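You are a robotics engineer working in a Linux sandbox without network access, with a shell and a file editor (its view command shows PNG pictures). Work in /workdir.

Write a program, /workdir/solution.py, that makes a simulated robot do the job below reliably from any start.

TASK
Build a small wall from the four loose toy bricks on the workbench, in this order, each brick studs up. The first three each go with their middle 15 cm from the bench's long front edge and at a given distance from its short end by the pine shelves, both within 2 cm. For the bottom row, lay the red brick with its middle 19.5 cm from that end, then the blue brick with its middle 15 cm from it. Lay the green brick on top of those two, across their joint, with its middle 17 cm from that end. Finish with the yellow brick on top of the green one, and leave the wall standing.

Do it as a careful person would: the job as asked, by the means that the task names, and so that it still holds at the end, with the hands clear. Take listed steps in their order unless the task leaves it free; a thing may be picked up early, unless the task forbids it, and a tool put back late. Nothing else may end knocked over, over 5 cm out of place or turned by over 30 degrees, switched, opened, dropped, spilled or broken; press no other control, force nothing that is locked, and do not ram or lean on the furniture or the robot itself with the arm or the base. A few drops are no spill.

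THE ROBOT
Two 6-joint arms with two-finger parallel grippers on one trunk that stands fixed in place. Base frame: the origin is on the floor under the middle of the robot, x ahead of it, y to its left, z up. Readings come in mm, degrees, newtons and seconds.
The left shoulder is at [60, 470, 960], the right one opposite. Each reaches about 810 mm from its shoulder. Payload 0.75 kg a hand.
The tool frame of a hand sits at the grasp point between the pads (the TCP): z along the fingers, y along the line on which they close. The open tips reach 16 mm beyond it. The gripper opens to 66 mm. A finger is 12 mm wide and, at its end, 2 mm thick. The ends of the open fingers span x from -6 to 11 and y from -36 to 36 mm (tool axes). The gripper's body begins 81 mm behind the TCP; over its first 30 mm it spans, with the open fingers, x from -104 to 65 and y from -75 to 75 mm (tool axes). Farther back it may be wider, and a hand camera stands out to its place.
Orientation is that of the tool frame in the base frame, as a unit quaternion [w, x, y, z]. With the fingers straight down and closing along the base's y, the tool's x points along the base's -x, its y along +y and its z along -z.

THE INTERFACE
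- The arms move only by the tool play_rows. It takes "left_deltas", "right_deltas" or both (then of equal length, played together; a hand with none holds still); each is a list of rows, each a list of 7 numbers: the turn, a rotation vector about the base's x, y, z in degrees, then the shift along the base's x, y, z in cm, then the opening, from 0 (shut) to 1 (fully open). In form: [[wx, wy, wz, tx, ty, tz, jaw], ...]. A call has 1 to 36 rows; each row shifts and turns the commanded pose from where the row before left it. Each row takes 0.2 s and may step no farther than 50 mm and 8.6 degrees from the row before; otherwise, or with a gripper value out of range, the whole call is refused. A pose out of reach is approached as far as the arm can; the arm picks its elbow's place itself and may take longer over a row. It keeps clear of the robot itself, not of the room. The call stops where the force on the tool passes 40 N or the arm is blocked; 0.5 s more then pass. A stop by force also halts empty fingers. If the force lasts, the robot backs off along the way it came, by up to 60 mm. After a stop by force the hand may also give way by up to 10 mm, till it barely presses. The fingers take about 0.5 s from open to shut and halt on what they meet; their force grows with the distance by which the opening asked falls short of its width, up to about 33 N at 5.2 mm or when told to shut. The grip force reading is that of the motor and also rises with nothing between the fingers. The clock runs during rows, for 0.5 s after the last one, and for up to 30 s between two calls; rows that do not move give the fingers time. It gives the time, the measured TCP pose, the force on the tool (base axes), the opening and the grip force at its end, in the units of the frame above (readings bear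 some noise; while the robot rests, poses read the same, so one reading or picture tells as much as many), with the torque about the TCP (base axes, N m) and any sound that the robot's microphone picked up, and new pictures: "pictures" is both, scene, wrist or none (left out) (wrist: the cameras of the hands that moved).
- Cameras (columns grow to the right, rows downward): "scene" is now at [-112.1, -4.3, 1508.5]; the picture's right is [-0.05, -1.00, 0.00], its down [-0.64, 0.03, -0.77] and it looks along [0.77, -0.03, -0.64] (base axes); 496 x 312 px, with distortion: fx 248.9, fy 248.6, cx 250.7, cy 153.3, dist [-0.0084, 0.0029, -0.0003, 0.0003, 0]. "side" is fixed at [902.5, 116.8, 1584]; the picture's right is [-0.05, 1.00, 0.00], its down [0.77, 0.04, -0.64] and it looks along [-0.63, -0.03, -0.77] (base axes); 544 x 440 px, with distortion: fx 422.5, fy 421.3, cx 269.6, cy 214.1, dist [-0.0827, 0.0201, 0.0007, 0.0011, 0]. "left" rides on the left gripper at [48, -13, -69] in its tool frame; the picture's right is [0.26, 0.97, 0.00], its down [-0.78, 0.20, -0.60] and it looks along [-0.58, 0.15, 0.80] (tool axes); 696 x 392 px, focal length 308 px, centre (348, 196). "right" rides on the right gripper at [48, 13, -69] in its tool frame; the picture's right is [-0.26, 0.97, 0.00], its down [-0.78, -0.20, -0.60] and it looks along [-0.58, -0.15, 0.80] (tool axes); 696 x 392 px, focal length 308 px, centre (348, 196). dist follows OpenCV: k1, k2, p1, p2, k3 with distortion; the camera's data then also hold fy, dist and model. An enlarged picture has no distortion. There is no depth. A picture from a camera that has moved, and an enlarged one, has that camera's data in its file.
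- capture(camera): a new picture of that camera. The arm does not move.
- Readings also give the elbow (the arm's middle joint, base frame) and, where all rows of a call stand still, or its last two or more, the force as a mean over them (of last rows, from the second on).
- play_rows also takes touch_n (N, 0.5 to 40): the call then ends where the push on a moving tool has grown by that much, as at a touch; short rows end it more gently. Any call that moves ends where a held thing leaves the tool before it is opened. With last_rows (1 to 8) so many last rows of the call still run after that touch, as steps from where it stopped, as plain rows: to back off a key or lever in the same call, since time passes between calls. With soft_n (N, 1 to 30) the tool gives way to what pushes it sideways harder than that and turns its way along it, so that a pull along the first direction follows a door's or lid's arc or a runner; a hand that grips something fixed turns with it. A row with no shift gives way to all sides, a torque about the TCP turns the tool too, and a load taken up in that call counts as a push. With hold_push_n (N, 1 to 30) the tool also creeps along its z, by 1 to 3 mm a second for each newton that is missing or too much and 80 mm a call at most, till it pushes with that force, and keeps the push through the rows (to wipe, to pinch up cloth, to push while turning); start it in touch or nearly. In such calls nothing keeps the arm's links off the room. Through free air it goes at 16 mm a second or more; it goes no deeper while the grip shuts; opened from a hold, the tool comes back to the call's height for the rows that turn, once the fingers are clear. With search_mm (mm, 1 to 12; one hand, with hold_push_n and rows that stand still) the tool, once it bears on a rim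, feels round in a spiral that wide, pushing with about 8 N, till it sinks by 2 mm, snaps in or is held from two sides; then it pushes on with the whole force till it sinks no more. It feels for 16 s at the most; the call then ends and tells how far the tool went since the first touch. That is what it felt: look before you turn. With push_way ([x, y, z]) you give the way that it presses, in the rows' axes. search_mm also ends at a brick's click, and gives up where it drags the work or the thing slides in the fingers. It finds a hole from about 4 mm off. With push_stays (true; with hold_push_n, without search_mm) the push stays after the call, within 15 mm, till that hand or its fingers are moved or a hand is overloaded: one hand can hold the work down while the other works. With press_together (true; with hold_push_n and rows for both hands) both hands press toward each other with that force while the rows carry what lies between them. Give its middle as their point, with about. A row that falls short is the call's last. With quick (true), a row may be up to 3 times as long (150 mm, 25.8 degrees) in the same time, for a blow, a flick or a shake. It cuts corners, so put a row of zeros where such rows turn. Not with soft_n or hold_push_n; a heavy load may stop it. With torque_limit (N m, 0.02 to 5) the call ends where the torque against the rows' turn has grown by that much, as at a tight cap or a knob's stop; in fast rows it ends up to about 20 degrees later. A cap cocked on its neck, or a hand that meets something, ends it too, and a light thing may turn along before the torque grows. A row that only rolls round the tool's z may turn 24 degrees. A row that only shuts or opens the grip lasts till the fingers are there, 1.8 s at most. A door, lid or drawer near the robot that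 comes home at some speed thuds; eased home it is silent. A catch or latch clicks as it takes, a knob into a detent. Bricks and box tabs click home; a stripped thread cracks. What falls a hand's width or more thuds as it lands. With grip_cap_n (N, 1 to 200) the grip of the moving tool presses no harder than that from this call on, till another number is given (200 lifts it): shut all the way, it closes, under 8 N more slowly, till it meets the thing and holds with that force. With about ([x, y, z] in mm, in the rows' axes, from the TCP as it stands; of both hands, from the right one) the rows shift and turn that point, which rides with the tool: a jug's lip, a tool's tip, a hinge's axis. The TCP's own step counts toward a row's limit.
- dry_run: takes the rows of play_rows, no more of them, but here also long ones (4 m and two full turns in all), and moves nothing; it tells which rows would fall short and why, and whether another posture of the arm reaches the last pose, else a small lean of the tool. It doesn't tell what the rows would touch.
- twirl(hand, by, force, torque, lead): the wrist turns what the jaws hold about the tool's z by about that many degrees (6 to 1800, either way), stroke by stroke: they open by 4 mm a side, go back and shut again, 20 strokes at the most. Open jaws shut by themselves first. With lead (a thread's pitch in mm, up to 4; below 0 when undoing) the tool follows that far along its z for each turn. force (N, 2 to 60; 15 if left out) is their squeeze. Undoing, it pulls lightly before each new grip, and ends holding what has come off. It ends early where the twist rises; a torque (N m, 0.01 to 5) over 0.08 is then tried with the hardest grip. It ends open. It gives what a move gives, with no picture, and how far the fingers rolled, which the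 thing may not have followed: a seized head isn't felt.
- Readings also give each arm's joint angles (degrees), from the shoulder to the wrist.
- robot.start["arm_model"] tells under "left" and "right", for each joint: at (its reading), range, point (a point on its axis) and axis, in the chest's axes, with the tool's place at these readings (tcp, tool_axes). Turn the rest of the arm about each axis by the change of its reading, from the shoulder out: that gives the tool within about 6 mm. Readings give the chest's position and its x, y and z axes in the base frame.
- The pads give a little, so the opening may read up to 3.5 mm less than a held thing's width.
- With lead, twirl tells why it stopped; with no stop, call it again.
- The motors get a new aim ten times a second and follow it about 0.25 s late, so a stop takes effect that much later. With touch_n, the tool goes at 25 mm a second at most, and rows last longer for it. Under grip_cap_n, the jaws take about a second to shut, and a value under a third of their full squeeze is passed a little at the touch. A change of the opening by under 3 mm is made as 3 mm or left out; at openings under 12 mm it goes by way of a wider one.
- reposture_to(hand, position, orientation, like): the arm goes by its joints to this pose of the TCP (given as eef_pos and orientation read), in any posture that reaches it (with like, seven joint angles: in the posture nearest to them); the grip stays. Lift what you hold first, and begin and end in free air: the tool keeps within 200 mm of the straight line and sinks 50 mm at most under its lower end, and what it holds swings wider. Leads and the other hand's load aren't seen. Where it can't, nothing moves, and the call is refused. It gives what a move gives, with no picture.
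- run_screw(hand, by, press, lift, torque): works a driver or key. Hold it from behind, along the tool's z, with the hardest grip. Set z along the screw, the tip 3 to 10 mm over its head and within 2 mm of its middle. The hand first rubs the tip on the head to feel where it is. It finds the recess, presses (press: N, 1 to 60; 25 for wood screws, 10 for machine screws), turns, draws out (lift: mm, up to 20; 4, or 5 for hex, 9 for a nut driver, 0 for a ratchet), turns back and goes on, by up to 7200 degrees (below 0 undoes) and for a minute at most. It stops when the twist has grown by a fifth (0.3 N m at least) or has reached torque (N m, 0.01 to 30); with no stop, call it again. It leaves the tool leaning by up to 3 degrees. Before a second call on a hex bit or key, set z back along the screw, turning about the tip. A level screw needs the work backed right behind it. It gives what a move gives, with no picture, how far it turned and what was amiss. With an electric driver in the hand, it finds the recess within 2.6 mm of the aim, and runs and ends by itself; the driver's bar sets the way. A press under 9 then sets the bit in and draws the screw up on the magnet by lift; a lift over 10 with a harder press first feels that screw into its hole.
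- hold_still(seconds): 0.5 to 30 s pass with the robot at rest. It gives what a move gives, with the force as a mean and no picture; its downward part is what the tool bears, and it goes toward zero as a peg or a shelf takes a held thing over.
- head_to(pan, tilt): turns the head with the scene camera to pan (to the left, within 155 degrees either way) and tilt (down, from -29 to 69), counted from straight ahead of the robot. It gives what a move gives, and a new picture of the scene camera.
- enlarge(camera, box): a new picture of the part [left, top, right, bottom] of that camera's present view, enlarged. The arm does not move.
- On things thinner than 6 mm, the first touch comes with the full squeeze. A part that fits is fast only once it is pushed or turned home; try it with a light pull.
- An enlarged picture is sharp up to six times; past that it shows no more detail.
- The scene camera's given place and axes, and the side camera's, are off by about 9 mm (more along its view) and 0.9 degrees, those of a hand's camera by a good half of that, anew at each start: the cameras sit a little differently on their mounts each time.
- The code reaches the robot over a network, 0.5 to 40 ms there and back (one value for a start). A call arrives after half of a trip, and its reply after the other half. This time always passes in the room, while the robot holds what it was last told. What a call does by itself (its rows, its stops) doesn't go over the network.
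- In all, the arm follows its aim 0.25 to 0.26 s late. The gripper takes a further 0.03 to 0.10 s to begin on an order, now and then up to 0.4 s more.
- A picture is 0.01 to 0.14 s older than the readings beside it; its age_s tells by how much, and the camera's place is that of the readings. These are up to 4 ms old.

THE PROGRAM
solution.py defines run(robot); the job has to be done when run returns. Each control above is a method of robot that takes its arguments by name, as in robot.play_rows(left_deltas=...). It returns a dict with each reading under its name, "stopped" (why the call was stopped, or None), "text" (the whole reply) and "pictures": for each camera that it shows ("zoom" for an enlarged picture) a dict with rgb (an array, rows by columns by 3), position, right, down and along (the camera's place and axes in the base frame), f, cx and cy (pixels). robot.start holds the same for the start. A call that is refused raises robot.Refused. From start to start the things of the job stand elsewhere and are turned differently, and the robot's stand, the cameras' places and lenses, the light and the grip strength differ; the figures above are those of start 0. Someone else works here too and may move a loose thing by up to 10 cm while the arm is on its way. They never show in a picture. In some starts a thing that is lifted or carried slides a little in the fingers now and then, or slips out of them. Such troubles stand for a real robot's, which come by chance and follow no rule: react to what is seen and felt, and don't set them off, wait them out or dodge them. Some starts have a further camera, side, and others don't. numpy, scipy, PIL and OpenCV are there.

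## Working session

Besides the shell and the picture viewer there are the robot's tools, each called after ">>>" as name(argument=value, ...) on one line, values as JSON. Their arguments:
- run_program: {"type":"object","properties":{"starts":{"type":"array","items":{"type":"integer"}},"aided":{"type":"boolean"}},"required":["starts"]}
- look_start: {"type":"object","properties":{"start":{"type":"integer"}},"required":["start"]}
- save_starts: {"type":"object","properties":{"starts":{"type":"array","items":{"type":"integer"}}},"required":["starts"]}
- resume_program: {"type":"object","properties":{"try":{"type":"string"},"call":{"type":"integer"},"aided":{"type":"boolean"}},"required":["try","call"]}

Start 0 reads:
time: 0.0
left_eef_pos: [340.3, 243.7, 1051.4]
left_orientation: [-0.004, 0.0, 1.0, 0.003]
left_ft_force: [0.1, 1.0, 0.3]
left_moment: [0.04, 0.01, 0.0]
left_gripper_width: 66.0
left_grip_force: 0.1
left_joint angles: [38.9, 0.6, 0.0, 91.0, 0.0, 89.2, 38.9]
left_elbow: [108.9, 431.0, 1259.1]
right_eef_pos: [280.8, -73.5, 1090.9]
right_orientation: [-0.003, 0.001, 1.0, -0.007]
right_ft_force: [-0.4, 0.4, 0.9]
right_moment: [0.0, -0.01, 0.0]
right_gripper_width: 66.0
right_grip_force: 0.0
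right_joint angles: [60.9, 21.7, 0.0, 54.0, 0.0, 105.2, 60.9]
right_elbow: [141.0, -325.0, 1216.9]
chest position: [-0.0, 0.0, 960.1]
chest axes: [[1.0, 0.0, 0.0], [0.0, 1.0, 0.0], [0.0, 0.0, 1.0]]
head pan, tilt: [-2.6, 39.8]
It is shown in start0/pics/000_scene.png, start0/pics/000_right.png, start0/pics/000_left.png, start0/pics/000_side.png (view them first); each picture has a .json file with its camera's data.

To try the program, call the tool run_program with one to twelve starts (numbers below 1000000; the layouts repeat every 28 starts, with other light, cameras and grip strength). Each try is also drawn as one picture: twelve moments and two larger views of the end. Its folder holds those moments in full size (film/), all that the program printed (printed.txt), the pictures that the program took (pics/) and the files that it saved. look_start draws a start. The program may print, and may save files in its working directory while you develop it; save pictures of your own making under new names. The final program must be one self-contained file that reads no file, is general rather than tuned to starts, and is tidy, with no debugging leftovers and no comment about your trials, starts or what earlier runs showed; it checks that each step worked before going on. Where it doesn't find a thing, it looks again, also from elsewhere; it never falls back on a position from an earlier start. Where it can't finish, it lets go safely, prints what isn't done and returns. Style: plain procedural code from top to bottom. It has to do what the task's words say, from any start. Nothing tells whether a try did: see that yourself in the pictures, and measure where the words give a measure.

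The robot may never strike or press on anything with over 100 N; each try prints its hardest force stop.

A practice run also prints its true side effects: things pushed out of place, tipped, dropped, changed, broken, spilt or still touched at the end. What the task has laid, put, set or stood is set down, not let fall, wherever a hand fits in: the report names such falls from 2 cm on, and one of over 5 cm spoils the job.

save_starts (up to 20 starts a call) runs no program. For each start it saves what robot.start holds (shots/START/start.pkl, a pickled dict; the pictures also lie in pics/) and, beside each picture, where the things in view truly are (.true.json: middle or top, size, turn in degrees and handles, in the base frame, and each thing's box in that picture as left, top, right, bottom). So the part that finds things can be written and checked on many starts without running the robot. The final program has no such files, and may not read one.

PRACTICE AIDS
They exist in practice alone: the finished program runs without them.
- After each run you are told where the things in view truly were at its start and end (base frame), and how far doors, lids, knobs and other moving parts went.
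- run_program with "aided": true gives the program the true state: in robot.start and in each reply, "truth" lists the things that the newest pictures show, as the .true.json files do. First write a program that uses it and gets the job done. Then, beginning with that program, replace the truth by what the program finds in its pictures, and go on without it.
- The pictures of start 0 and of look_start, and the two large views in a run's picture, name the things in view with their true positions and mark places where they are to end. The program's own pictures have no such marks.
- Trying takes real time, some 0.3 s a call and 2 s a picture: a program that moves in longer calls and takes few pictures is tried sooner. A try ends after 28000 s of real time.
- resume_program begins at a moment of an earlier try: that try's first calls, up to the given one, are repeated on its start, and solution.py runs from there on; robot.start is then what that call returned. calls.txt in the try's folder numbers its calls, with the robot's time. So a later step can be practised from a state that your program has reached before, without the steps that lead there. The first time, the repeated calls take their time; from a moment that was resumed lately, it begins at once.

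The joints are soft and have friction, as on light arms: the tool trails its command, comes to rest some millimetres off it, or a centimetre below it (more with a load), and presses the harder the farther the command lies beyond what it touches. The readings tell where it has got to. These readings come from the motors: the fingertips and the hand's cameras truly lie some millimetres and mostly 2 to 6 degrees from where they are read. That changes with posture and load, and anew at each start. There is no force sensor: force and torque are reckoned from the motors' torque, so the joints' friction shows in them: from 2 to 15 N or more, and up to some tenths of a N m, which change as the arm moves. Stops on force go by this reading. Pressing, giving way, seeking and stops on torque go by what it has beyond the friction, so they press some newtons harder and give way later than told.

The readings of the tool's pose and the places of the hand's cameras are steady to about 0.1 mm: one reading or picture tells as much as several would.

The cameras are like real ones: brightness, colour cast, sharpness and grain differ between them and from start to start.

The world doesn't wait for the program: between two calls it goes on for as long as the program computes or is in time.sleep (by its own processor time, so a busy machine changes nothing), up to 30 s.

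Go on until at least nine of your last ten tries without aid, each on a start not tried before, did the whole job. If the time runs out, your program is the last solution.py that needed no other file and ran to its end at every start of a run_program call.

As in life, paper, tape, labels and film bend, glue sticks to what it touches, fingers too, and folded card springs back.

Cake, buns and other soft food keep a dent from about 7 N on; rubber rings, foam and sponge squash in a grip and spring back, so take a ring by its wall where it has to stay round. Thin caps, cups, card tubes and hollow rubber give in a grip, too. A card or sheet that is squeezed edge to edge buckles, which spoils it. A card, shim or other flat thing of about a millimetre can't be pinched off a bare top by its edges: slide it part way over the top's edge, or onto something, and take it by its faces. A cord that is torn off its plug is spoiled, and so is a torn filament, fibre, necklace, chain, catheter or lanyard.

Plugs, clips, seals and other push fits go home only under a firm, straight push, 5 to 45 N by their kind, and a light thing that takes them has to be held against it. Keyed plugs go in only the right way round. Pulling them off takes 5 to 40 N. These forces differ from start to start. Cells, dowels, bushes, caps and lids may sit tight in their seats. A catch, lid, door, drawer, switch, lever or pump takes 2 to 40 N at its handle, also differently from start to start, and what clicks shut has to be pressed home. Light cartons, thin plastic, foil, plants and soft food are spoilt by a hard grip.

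```bash
cd /workdir; ls -laR . | head -50; cat start0/pics/*.json; python3 -c "import cv2, scipy, numpy; print(cv2.__version__, scipy.__version__, numpy.__version__)"; nproc; free -g
```

```text
.:
total 16
drwxr-xr-x  4 agent agent 4096 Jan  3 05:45 .
drwxr-xr-x 22 root  root  4096 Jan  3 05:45 ..
drwxr-xr-x  2 agent agent 4096 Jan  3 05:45 pics
drwxr-xr-x  3 agent agent 4096 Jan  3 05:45 start0

./pics:
total 8
drwxr-xr-x 2 agent agent 4096 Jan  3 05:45 .
drwxr-xr-x 4 agent agent 4096 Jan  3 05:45 ..

./start0:
total 12
drwxr-xr-x 3 agent agent 4096 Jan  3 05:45 .
drwxr-xr-x 4 agent agent 4096 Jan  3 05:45 ..
drwxr-xr-x 2 agent agent 4096 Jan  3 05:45 pics

./start0/pics:
total 1436
drwxr-xr-x 2 agent agent   4096 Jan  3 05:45 .
drwxr-xr-x 3 agent agent   4096 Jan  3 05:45 ..
-rw-r--r-- 1 agent agent    194 Jan  1  1970 000_left.json
-rw-r--r-- 1 agent agent 371679 Jan  1  1970 000_left.png
-rw-r--r-- 1 agent agent    197 Jan  1  1970 000_right.json
-rw-r--r-- 1 agent agent 431086 Jan  1  1970 000_right.png
-rw-r--r-- 1 agent agent    273 Jan  1  1970 000_scene.json
-rw-r--r-- 1 agent agent 266950 Jan  1  1970 000_scene.png
-rw-r--r-- 1 agent agent    272 Jan  1  1970 000_side.json
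-rw-r--r-- 1 agent agent 368606 Jan  1  1970 000_side.png
{"position": [291.4, 231.0, 1120.9], "right": [-0.255, 0.967, 0.0089], "down": [0.7813, 0.2005, 0.5911], "along": [0.5697, 0.1577, -0.8065], "f": 307.6, "cx": 348.0, "cy": 196.0, "age_s": 0.093}{"position": [233.5, -59.9, 1160.2], "right": [0.2577, 0.9661, -0.0168], "down": [0.7793, -0.1976, 0.5946], "along": [0.5712, -0.1663, -0.8038], "f": 307.6, "cx": 348.0, "cy": 196.0, "age_s": 0.11}{"position": [-112.1, -4.3, 1508.5], "right": [-0.0453, -0.999, 0.0], "down": [-0.6388, 0.029, -0.7688], "along": [0.768, -0.0348, -0.6395], "f": 248.9, "cx": 250.7, "cy": 153.3, "fy": 248.6, "dist": [-0.0084, 0.0029, -0.0003, 0.0003, 0], "model": "radial", "age_s": 0.094}{"position": [902.5, 116.8, 1584.0], "right": [-0.0456, 0.999, 0.0], "down": [0.7715, 0.0352, -0.6352], "along": [-0.6346, -0.029, -0.7723], "f": 422.5, "cx": 269.6, "cy": 214.1, "fy": 421.3, "dist": [-0.0827, 0.0201, 0.0007, 0.0011, 0], "model": "radial", "age_s": 0.101}4.12.0 1.16.1 2.3.5
2
               total        used        free      shared  buff/cache   available
Mem:               3           0           3           0           0           3
Swap:              0           0           0
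```

View /workdir/start0/pics/000_scene.png

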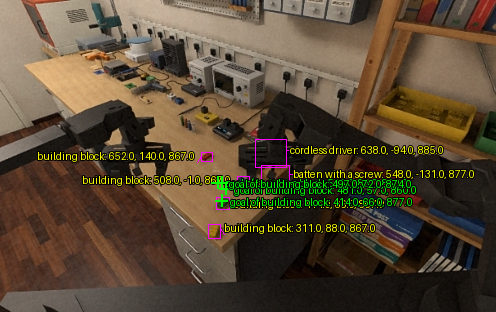

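View /workdir/start0/pics/000_right.png

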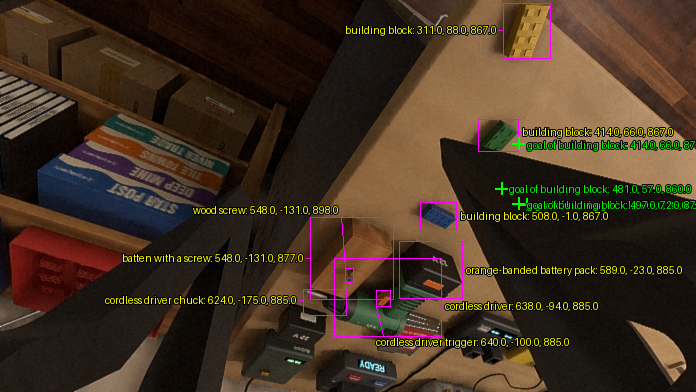

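View /workdir/start0/pics/000_left.png

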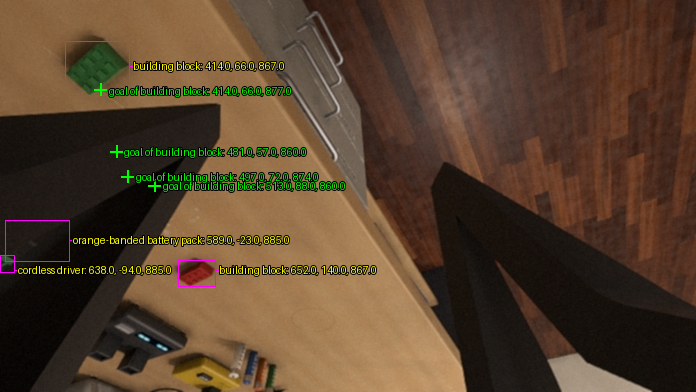

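View /workdir/start0/pics/000_side.png

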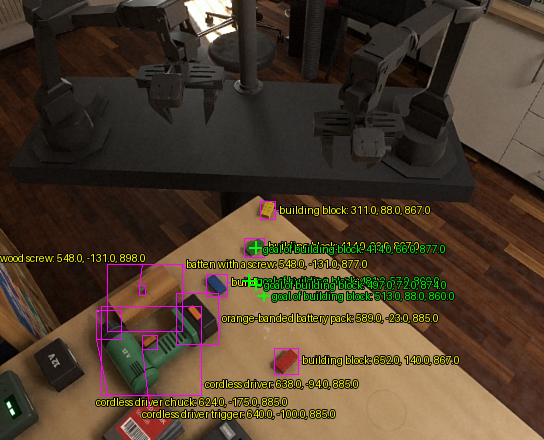

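>>> save_starts(starts=[0,1,2,3,4,5,6,7,8,9,10,11,12,13,14,15,16,17,18,19])

```text
shots/0: start.pkl, pics/000_scene.true.json, pics/000_right.true.json, pics/000_left.true.json, pics/000_side.true.json
shots/1: start.pkl, pics/000_scene.true.json, pics/000_right.true.json, pics/000_left.true.json, pics/000_side.true.json
shots/2: start.pkl, pics/000_scene.true.json, pics/000_right.true.json, pics/000_left.true.json, pics/000_side.true.json
shots/3: start.pkl, pics/000_scene.true.json, pics/000_right.true.json, pics/000_left.true.json, pics/000_side.true.json
shots/4: start.pkl, pics/000_scene.true.json, pics/000_right.true.json, pics/000_left.true.json, pics/000_side.true.json
shots/5: start.pkl, pics/000_scene.true.json, pics/000_right.true.json, pics/000_left.true.json, pics/000_side.true.json
shots/6: start.pkl, pics/000_scene.true.json, pics/000_right.true.json, pics/000_left.true.json, pics/000_side.true.json
shots/7: start.pkl, pics/000_scene.true.json, pics/000_right.true.json, pics/000_left.true.json, pics/000_side.true.json
shots/8: start.pkl, pics/000_scene.true.json, pics/000_right.true.json, pics/000_left.true.json, pics/000_side.true.json
shots/9: start.pkl, pics/000_scene.true.json, pics/000_right.true.json, pics/000_left.true.json, pics/000_side.true.json
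shots/10: start.pkl, pics/000_scene.true.json, pics/000_right.true.json, pics/000_left.true.json, pics/000_side.true.json
shots/11: start.pkl, pics/000_scene.true.json, pics/000_right.true.json, pics/000_left.true.json, pics/000_side.true.json
shots/12: start.pkl, pics/000_scene.true.json, pics/000_right.true.json, pics/000_left.true.json, pics/000_side.true.json
shots/13: start.pkl, pics/000_scene.true.json, pics/000_right.true.json, pics/000_left.true.json, pics/000_side.true.json
shots/14: start.pkl, pics/000_scene.true.json, pics/000_right.true.json, pics/000_left.true.json, pics/000_side.true.json
shots/15: start.pkl, pics/000_scene.true.json, pics/000_right.true.json, pics/000_left.true.json, pics/000_side.true.json
shots/16: start.pkl, pics/000_scene.true.json, pics/000_right.true.json, pics/000_left.true.json, pics/000_side.true.json
shots/17: start.pkl, pics/000_scene.true.json, pics/000_right.true.json, pics/000_left.true.json, pics/000_side.true.json
shots/18: start.pkl, pics/000_scene.true.json, pics/000_right.true.json, pics/000_left.true.json, pics/000_side.true.json
shots/19: start.pkl, pics/000_scene.true.json, pics/000_right.true.json, pics/000_left.true.json, pics/000_side.true.json
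```

>>> save_starts(starts=[20,21,22,23,24,25,26,27,28,29,30,31,32,33,34,35,36,37,38,39])

```text
shots/20: start.pkl, pics/000_scene.true.json, pics/000_right.true.json, pics/000_left.true.json, pics/000_side.true.json
shots/21: start.pkl, pics/000_scene.true.json, pics/000_right.true.json, pics/000_left.true.json, pics/000_side.true.json
shots/22: start.pkl, pics/000_scene.true.json, pics/000_right.true.json, pics/000_left.true.json, pics/000_side.true.json
shots/23: start.pkl, pics/000_scene.true.json, pics/000_right.true.json, pics/000_left.true.json, pics/000_side.true.json
shots/24: start.pkl, pics/000_scene.true.json, pics/000_right.true.json, pics/000_left.true.json, pics/000_side.true.json
shots/25: start.pkl, pics/000_scene.true.json, pics/000_right.true.json, pics/000_left.true.json, pics/000_side.true.json
shots/26: start.pkl, pics/000_scene.true.json, pics/000_right.true.json, pics/000_left.true.json, pics/000_side.true.json
shots/27: start.pkl, pics/000_scene.true.json, pics/000_right.true.json, pics/000_left.true.json, pics/000_side.true.json
shots/28: start.pkl, pics/000_scene.true.json, pics/000_right.true.json, pics/000_left.true.json, pics/000_side.true.json
shots/29: start.pkl, pics/000_scene.true.json, pics/000_right.true.json, pics/000_left.true.json, pics/000_side.true.json
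shots/30: start.pkl, pics/000_scene.true.json, pics/000_right.true.json, pics/000_left.true.json, pics/000_side.true.json
shots/31: start.pkl, pics/000_scene.true.json, pics/000_right.true.json, pics/000_left.true.json, pics/000_side.true.json
shots/32: start.pkl, pics/000_scene.true.json, pics/000_right.true.json, pics/000_left.true.json, pics/000_side.true.json
shots/33: start.pkl, pics/000_scene.true.json, pics/000_right.true.json, pics/000_left.true.json, pics/000_side.true.json
shots/34: start.pkl, pics/000_scene.true.json, pics/000_right.true.json, pics/000_left.true.json, pics/000_side.true.json
shots/35: start.pkl, pics/000_scene.true.json, pics/000_right.true.json, pics/000_left.true.json, pics/000_side.true.json
shots/36: start.pkl, pics/000_scene.true.json, pics/000_right.true.json, pics/000_left.true.json, pics/000_side.true.json
shots/37: start.pkl, pics/000_scene.true.json, pics/000_right.true.json, pics/000_left.true.json, pics/000_side.true.json
shots/38: start.pkl, pics/000_scene.true.json, pics/000_right.true.json, pics/000_left.true.json, pics/000_side.true.json
shots/39: start.pkl, pics/000_scene.true.json, pics/000_right.true.json, pics/000_left.true.json, pics/000_side.true.json
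```

```bash
cd /workdir; ls shots/0 shots/0/pics; cat shots/0/pics/000_side.true.json; echo; cat shots/0/pics/000_scene.true.json; echo; python3 -c "
import pickle
s=pickle.load(open('shots/0/start.pkl','rb'))
for k,v in s.items():
    if k=='pictures':
        for c,p in v.items(): print(c,{a:(b if a!='rgb' else b.shape) for a,b in p.items()})
    else: print(k,repr(v))
"
```

```text
shots/0:
pics
start.pkl

shots/0/pics:
000_left.json
000_left.png
000_left.true.json
000_right.json
000_right.png
000_right.true.json
000_scene.json
000_scene.png
000_scene.true.json
000_side.json
000_side.png
000_side.true.json
{"time_s": 0.0, "things": [{"name": "building block", "centre": [652.0, 140.0, 867.0], "size": [40.0, 20.0, 14.0], "yaw": 139.0, "tilt": 0, "foot_top_z": [860.0, 874.0], "box": [274, 348, 298, 374]}, {"name": "building block", "centre": [508.0, -1.0, 867.0], "size": [40.0, 20.0, 14.0], "yaw": 44.0, "tilt": 0, "foot_top_z": [860.0, 874.0], "box": [206, 274, 227, 296]}, {"name": "building block", "centre": [414.0, 66.0, 867.0], "size": [40.0, 20.0, 14.0], "yaw": 137.0, "tilt": 0, "foot_top_z": [860.0, 874.0], "box": [244, 238, 264, 257]}, {"name": "building block", "centre": [311.0, 88.0, 867.0], "size": [40.0, 20.0, 14.0], "yaw": -16.0, "tilt": 0, "foot_top_z": [860.0, 874.0], "box": [260, 201, 275, 219]}, {"name": "wood screw", "centre": [548.0, -131.0, 898.0], "moves": "slides", "axis": [0.0, 0.0, -1.0], "now": 0.0, "shut_open": [0.0, 15.0], "box": [139, 285, 145, 295]}, {"name": "batten with a screw", "centre": [548.0, -131.0, 877.0], "size": [60.0, 120.0, 35.0], "yaw": -135.0, "tilt": 0, "foot_top_z": [860.0, 895.0], "box": [107, 264, 182, 331]}, {"name": "orange-banded battery pack", "centre": [589.0, -23.0, 885.0], "size": [70.0, 50.0, 40.0], "yaw": -135.0, "tilt":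 90, "foot_top_z": [860.0, 910.0], "box": [176, 293, 218, 344]}, {"name": "cordless driver chuck", "centre": [624.0, -175.0, 885.0], "moves": "turns", "axis": [-0.71, -0.71, 0.0], "pivot": [626.0, -173.0, 885.0], "now": 0.0, "shut_open": [0.0, 360.0], "box": [96, 310, 121, 339]}, {"name": "cordless driver trigger", "centre": [640.0, -100.0, 885.0], "handles": [[636.0, -104.0, 885.0]], "moves": "slides", "axis": [0.71, 0.71, 0.0], "now": -0.0, "shut_open": [0.0, 8.0], "box": [142, 335, 157, 349]}, {"name": "cordless driver", "centre": [638.0, -94.0, 885.0], "size": [110.0, 50.0, 145.0], "yaw": -135.0, "tilt": 90, "foot_top_z": [860.0, 910.0], "handles": [[640.0, -60.0, 885.0]], "box": [101, 306, 201, 395]}]}
{"time_s": 0.0, "things": [{"name": "building block", "centre": [652.0, 140.0, 867.0], "size": [40.0, 20.0, 14.0], "yaw": 139.0, "tilt": 0, "foot_top_z": [860.0, 874.0], "box": [201, 152, 212, 161]}, {"name": "building block", "centre": [508.0, -1.0, 867.0], "size": [40.0, 20.0, 14.0], "yaw": 44.0, "tilt": 0, "foot_top_z": [860.0, 874.0], "box": [237, 176, 249, 187]}, {"name": "building block", "centre": [414.0, 66.0, 867.0], "size": [40.0, 20.0, 14.0], "yaw": 137.0, "tilt": 0, "foot_top_z": [860.0, 874.0], "box": [216, 197, 229, 209]}, {"name": "building block", "centre": [311.0, 88.0, 867.0], "size": [40.0, 20.0, 14.0], "yaw": -16.0, "tilt": 0, "foot_top_z": [860.0, 874.0], "box": [208, 224, 220, 238]}, {"name": "wood screw", "centre": [548.0, -131.0, 898.0], "moves": "slides", "axis": [0.0, 0.0, -1.0], "now": 0.0, "shut_open": [0.0, 15.0]}, {"name": "batten with a screw", "centre": [548.0, -131.0, 877.0], "size": [60.0, 120.0, 35.0], "yaw": -135.0, "tilt": 0, "foot_top_z": [860.0, 895.0], "box": [261, 165, 289, 186]}, {"name": "orange-banded battery pack", "centre":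 [589.0, -23.0, 885.0], "size": [70.0, 50.0, 40.0], "yaw": -135.0, "tilt": 90, "foot_top_z": [860.0, 910.0]}, {"name": "cordless driver chuck", "centre": [624.0, -175.0, 885.0], "moves": "turns", "axis": [-0.71, -0.71, 0.0], "pivot": [626.0, -173.0, 885.0], "now": 0.0, "shut_open": [0.0, 360.0]}, {"name": "cordless driver trigger", "centre": [640.0, -100.0, 885.0], "handles": [[636.0, -104.0, 885.0]], "moves": "slides", "axis": [0.71, 0.71, 0.0], "now": -0.0, "shut_open": [0.0, 8.0]}, {"name": "cordless driver", "centre": [638.0, -94.0, 885.0], "size": [110.0, 50.0, 145.0], "yaw": -135.0, "tilt": 90, "foot_top_z": [860.0, 910.0], "handles": [[640.0, -60.0, 885.0]], "box": [255, 139, 286, 167]}]}
stopped None
text 'time: 0.0\nleft_eef_pos: [340.3, 243.7, 1051.4]\nleft_orientation: [-0.004, 0.0, 1.0, 0.003]\nleft_ft_force: [0.1, 1.0, 0.3]\nleft_moment: [0.04, 0.01, 0.0]\nleft_gripper_width: 66.0\nleft_grip_force: 0.1\nleft_joint angles: [38.9, 0.6, 0.0, 91.0, 0.0, 89.2, 38.9]\nleft_elbow: [108.9, 431.0, 1259.1]\nright_eef_pos: [280.8, -73.5, 1090.9]\nright_orientation: [-0.003, 0.001, 1.0, -0.007]\nright_ft_force: [-0.4, 0.4, 0.9]\nright_moment: [0.0, -0.01, 0.0]\nright_gripper_width: 66.0\nright_grip_force: 0.0\nright_joint angles: [60.9, 21.7, 0.0, 54.0, 0.0, 105.2, 60.9]\nright_elbow: [141.0, -325.0, 1216.9]\nchest position: [-0.0, 0.0, 960.1]\nchest axes: [[1.0, 0.0, 0.0], [0.0, 1.0, 0.0], [0.0, 0.0, 1.0]]\nhead pan, tilt: [-2.6, 39.8]'
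time 0.0
left_eef_pos [340.3, 243.7, 1051.4]
left_orientation [-0.004, 0.0, 1.0, 0.003]
left_ft_force [0.1, 1.0, 0.3]
left_moment [0.04, 0.01, 0.0]
left_gripper_width 66.0
left_grip_force 0.1
left_joint angles [38.9, 0.6, 0.0, 91.0, 0.0, 89.2, 38.9]
left_elbow [108.9, 431.0, 1259.1]
right_eef_pos [280.8, -73.5, 1090.9]
right_orientation [-0.003, 0.001, 1.0, -0.007]
right_ft_force [-0.4, 0.4, 0.9]
right_moment [0.0, -0.01, 0.0]
right_gripper_width 66.0
right_grip_force 0.0
right_joint angles [60.9, 21.7, 0.0, 54.0, 0.0, 105.2, 60.9]
right_elbow [141.0, -325.0, 1216.9]
chest position [-0.0, 0.0, 960.1]
chest axes [[1.0, 0.0, 0.0], [0.0, 1.0, 0.0], [0.0, 0.0, 1.0]]
head pan, tilt [-2.6, 39.8]
scene {'position': array([-112.1,   -4.3, 1508.5]), 'right': array([-0.0453, -0.999 ,  0.    ]), 'down': array([-0.6388,  0.029 , -0.7688]), 'along': array([ 0.768 , -0.0348, -0.6395]), 'f': 248.9, 'cx': 250.7, 'cy': 153.3, 'fy': 248.6, 'dist': array([-0.0084,  0.0029, -0.0003,  0.0003,  0.    ]), 'model': 'radial', 'age_s': 0.094, 'rgb': (312, 496, 3)}
right {'position': array([ 233.5,  -59.9, 1160.2]), 'right': array([ 0.2577,  0.9661, -0.0168]), 'down': array([ 0.7793, -0.1976,  0.5946]), 'along': array([ 0.5712, -0.1663, -0.8038]), 'f': 307.6, 'cx': 348.0, 'cy': 196.0, 'age_s': 0.11, 'rgb': (392, 696, 3)}
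left {'position': array([ 291.4,  231. , 1120.9]), 'right': array([-0.255 ,  0.967 ,  0.0089]), 'down': array([0.7813, 0.2005, 0.5911]), 'along': array([ 0.5697,  0.1577, -0.8065]), 'f': 307.6, 'cx': 348.0, 'cy': 196.0, 'age_s': 0.093, 'rgb': (392, 696, 3)}
side {'position': array([ 902.5,  116.8, 1584. ]), 'right': array([-0.0456,  0.999 ,  0.    ]), 'down': array([ 0.7715,  0.0352, -0.6352]), 'along': array([-0.6346, -0.029 , -0.7723]), 'f': 422.5, 'cx': 269.6, 'cy': 214.1, 'fy': 421.3, 'dist': array([-0.0827,  0.0201,  0.0007,  0.0011,  0.    ]), 'model': 'radial', 'age_s': 0.101, 'rgb': (440, 544, 3)}
arm_model {'left': {'at': [38.91, 0.6, 0.0, 90.98, 0.01, 89.15, 38.87], 'range': [[-175.0, 175.0], [-104.0, 70.0], [0.0, 0.0], [2.0, 178.0], [-175.0, 175.0], [-105.0, 126.0], [-175.0, 175.0]], 'point': [[60.0, 470.0, -48.1], [60.0, 470.0, 0.0], [60.0, 470.0, 0.0], [108.8, 430.6, 299.4], [264.3, 305.0, 293.9], [342.1, 242.3, 291.1], [341.1, 243.1, 186.4]], 'axis': [[0.0, 0.0, -1.0], [0.6282, 0.7781, 0.0], [0.0, 0.0, 0.0], [0.6282, 0.7781, 0.0], [-0.7778, 0.6279, 0.0275], [0.6281, 0.7781, -0.0002], [0.01, -0.0078, 0.9999]], 'slides': [False, False, False, False, False, False, False], 'tcp': [340.2, 243.8, 91.4], 'tool_axes': [[-1.0, 0.0, 0.0092], [0.0001, 1.0, 0.0078], [-0.0092, 0.0078, -0.9999]]}, 'right': {'at': [60.9, 21.7, 0.0, 54.03, -0.04, 105.19, 60.91], 'range': [[-175.0, 175.0], [-104.0, 70.0], [0.0, 0.0], [2.0, 178.0], [-175.0, 175.0], [-105.0, 126.0], [-175.0, 175.0]], 'point': [[60.0, -470.0, -48.0], [60.0, -470.0, 0.0], [60.0, -470.0, 0.0], [140.8, -324.7, 256.7], [235.1, -155.4, 306.0], [282.2, -70.7, 330.7], [281.5, -72.2, 226.0]], 'axis': [[0.0, 0.0, 1.0], [-0.8738, 0.4863, 0.0], [0.0, 0.0, 0.0], [-0.8738, 0.4863, 0.0], [0.4712, 0.8468, 0.2466], [-0.8737,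 0.4864, -0.0006], [-0.0072, -0.0142, -0.9999]], 'slides': [False, False, False, False, False, False, False], 'tcp': [280.8, -73.5, 131.0], 'tool_axes': [[-1.0, 0.0011, 0.0064], [0.001, 0.9999, -0.0142], [-0.0064, -0.0142, -0.9999]]}}
```

```bash
cd /workdir; mkdir -p my; cat > my/ls.py <<'E'
import pickle,json,glob,numpy as np
for i in range(40):
    s=pickle.load(open(f'shots/{i}/start.pkl','rb'))
    th={}
    for f in glob.glob(f'shots/{i}/pics/*.true.json'):
        for t in json.load(open(f))['things']:
            th[(t['name'],tuple(t['centre']))]=t
    print(i,list(s['pictures']),s['left_eef_pos'],s['right_eef_pos'],s['head pan, tilt'],s['chest position'],s['pictures']['scene']['position'],s['pictures']['scene']['f'],s['pictures']['left']['f'],s['pictures']['right']['f'])
    print('   ',[(t['centre'],t['yaw'],t['tilt'],t['size']) for t in th.values() if t['name']=='building block'])
    print('   ',[(t['name'][:12],t['centre'],t.get('yaw')) for t in th.values() if t['name']!='building block' and 'yaw' in t])
E
python3 my/ls.py
```

```text
0 ['scene', 'right', 'left', 'side'] [340.3, 243.7, 1051.4] [280.8, -73.5, 1090.9] [-2.6, 39.8] [-0.0, 0.0, 960.1] [-112.1   -4.3 1508.5] 248.9 307.6 307.6
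    [([652.0, 140.0, 867.0], 139.0, 0, [40.0, 20.0, 14.0]), ([508.0, -1.0, 867.0], 44.0, 0, [40.0, 20.0, 14.0]), ([414.0, 66.0, 867.0], 137.0, 0, [40.0, 20.0, 14.0]), ([311.0, 88.0, 867.0], -16.0, 0, [40.0, 20.0, 14.0])]
    [('batten with ', [548.0, -131.0, 877.0], -135.0), ('orange-bande', [589.0, -23.0, 885.0], -135.0), ('cordless dri', [638.0, -94.0, 885.0], -135.0)]Traceback (most recent call last):
  File "/workdir/my/ls.py", line 7, in <module>
    th[(t['name'],tuple(t['centre']))]=t
                        ~^^^^^^^^^^
KeyError: 'centre'
```

```bash
cd /workdir; cat > my/mont.py <<'E'
import pickle,numpy as np,cv2,sys
def mont(cam,ids,cols,fn,sc=1):
    ims=[]
    for i in ids:
        s=pickle.load(open(f'shots/{i}/start.pkl','rb'))
        im=s['pictures'][cam]['rgb'][:,:,::-1].copy()
        im=cv2.resize(im,None,fx=sc,fy=sc,interpolation=cv2.INTER_AREA if sc<1 else cv2.INTER_CUBIC)
        cv2.putText(im,str(i),(5,20),0,0.7,(0,255,255),2)
        ims.append(im)
    while len(ims)%cols: ims.append(ims[0]*0)
    cv2.imwrite(fn,np.vstack([np.hstack(ims[k:k+cols]) for k in range(0,len(ims),cols)]))
mont('scene',range(12),3,'my/scene_a.png')
mont('side',range(12),4,'my/side_a.png',0.9)
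E
python3 my/mont.py
```

```text
(no output)
```

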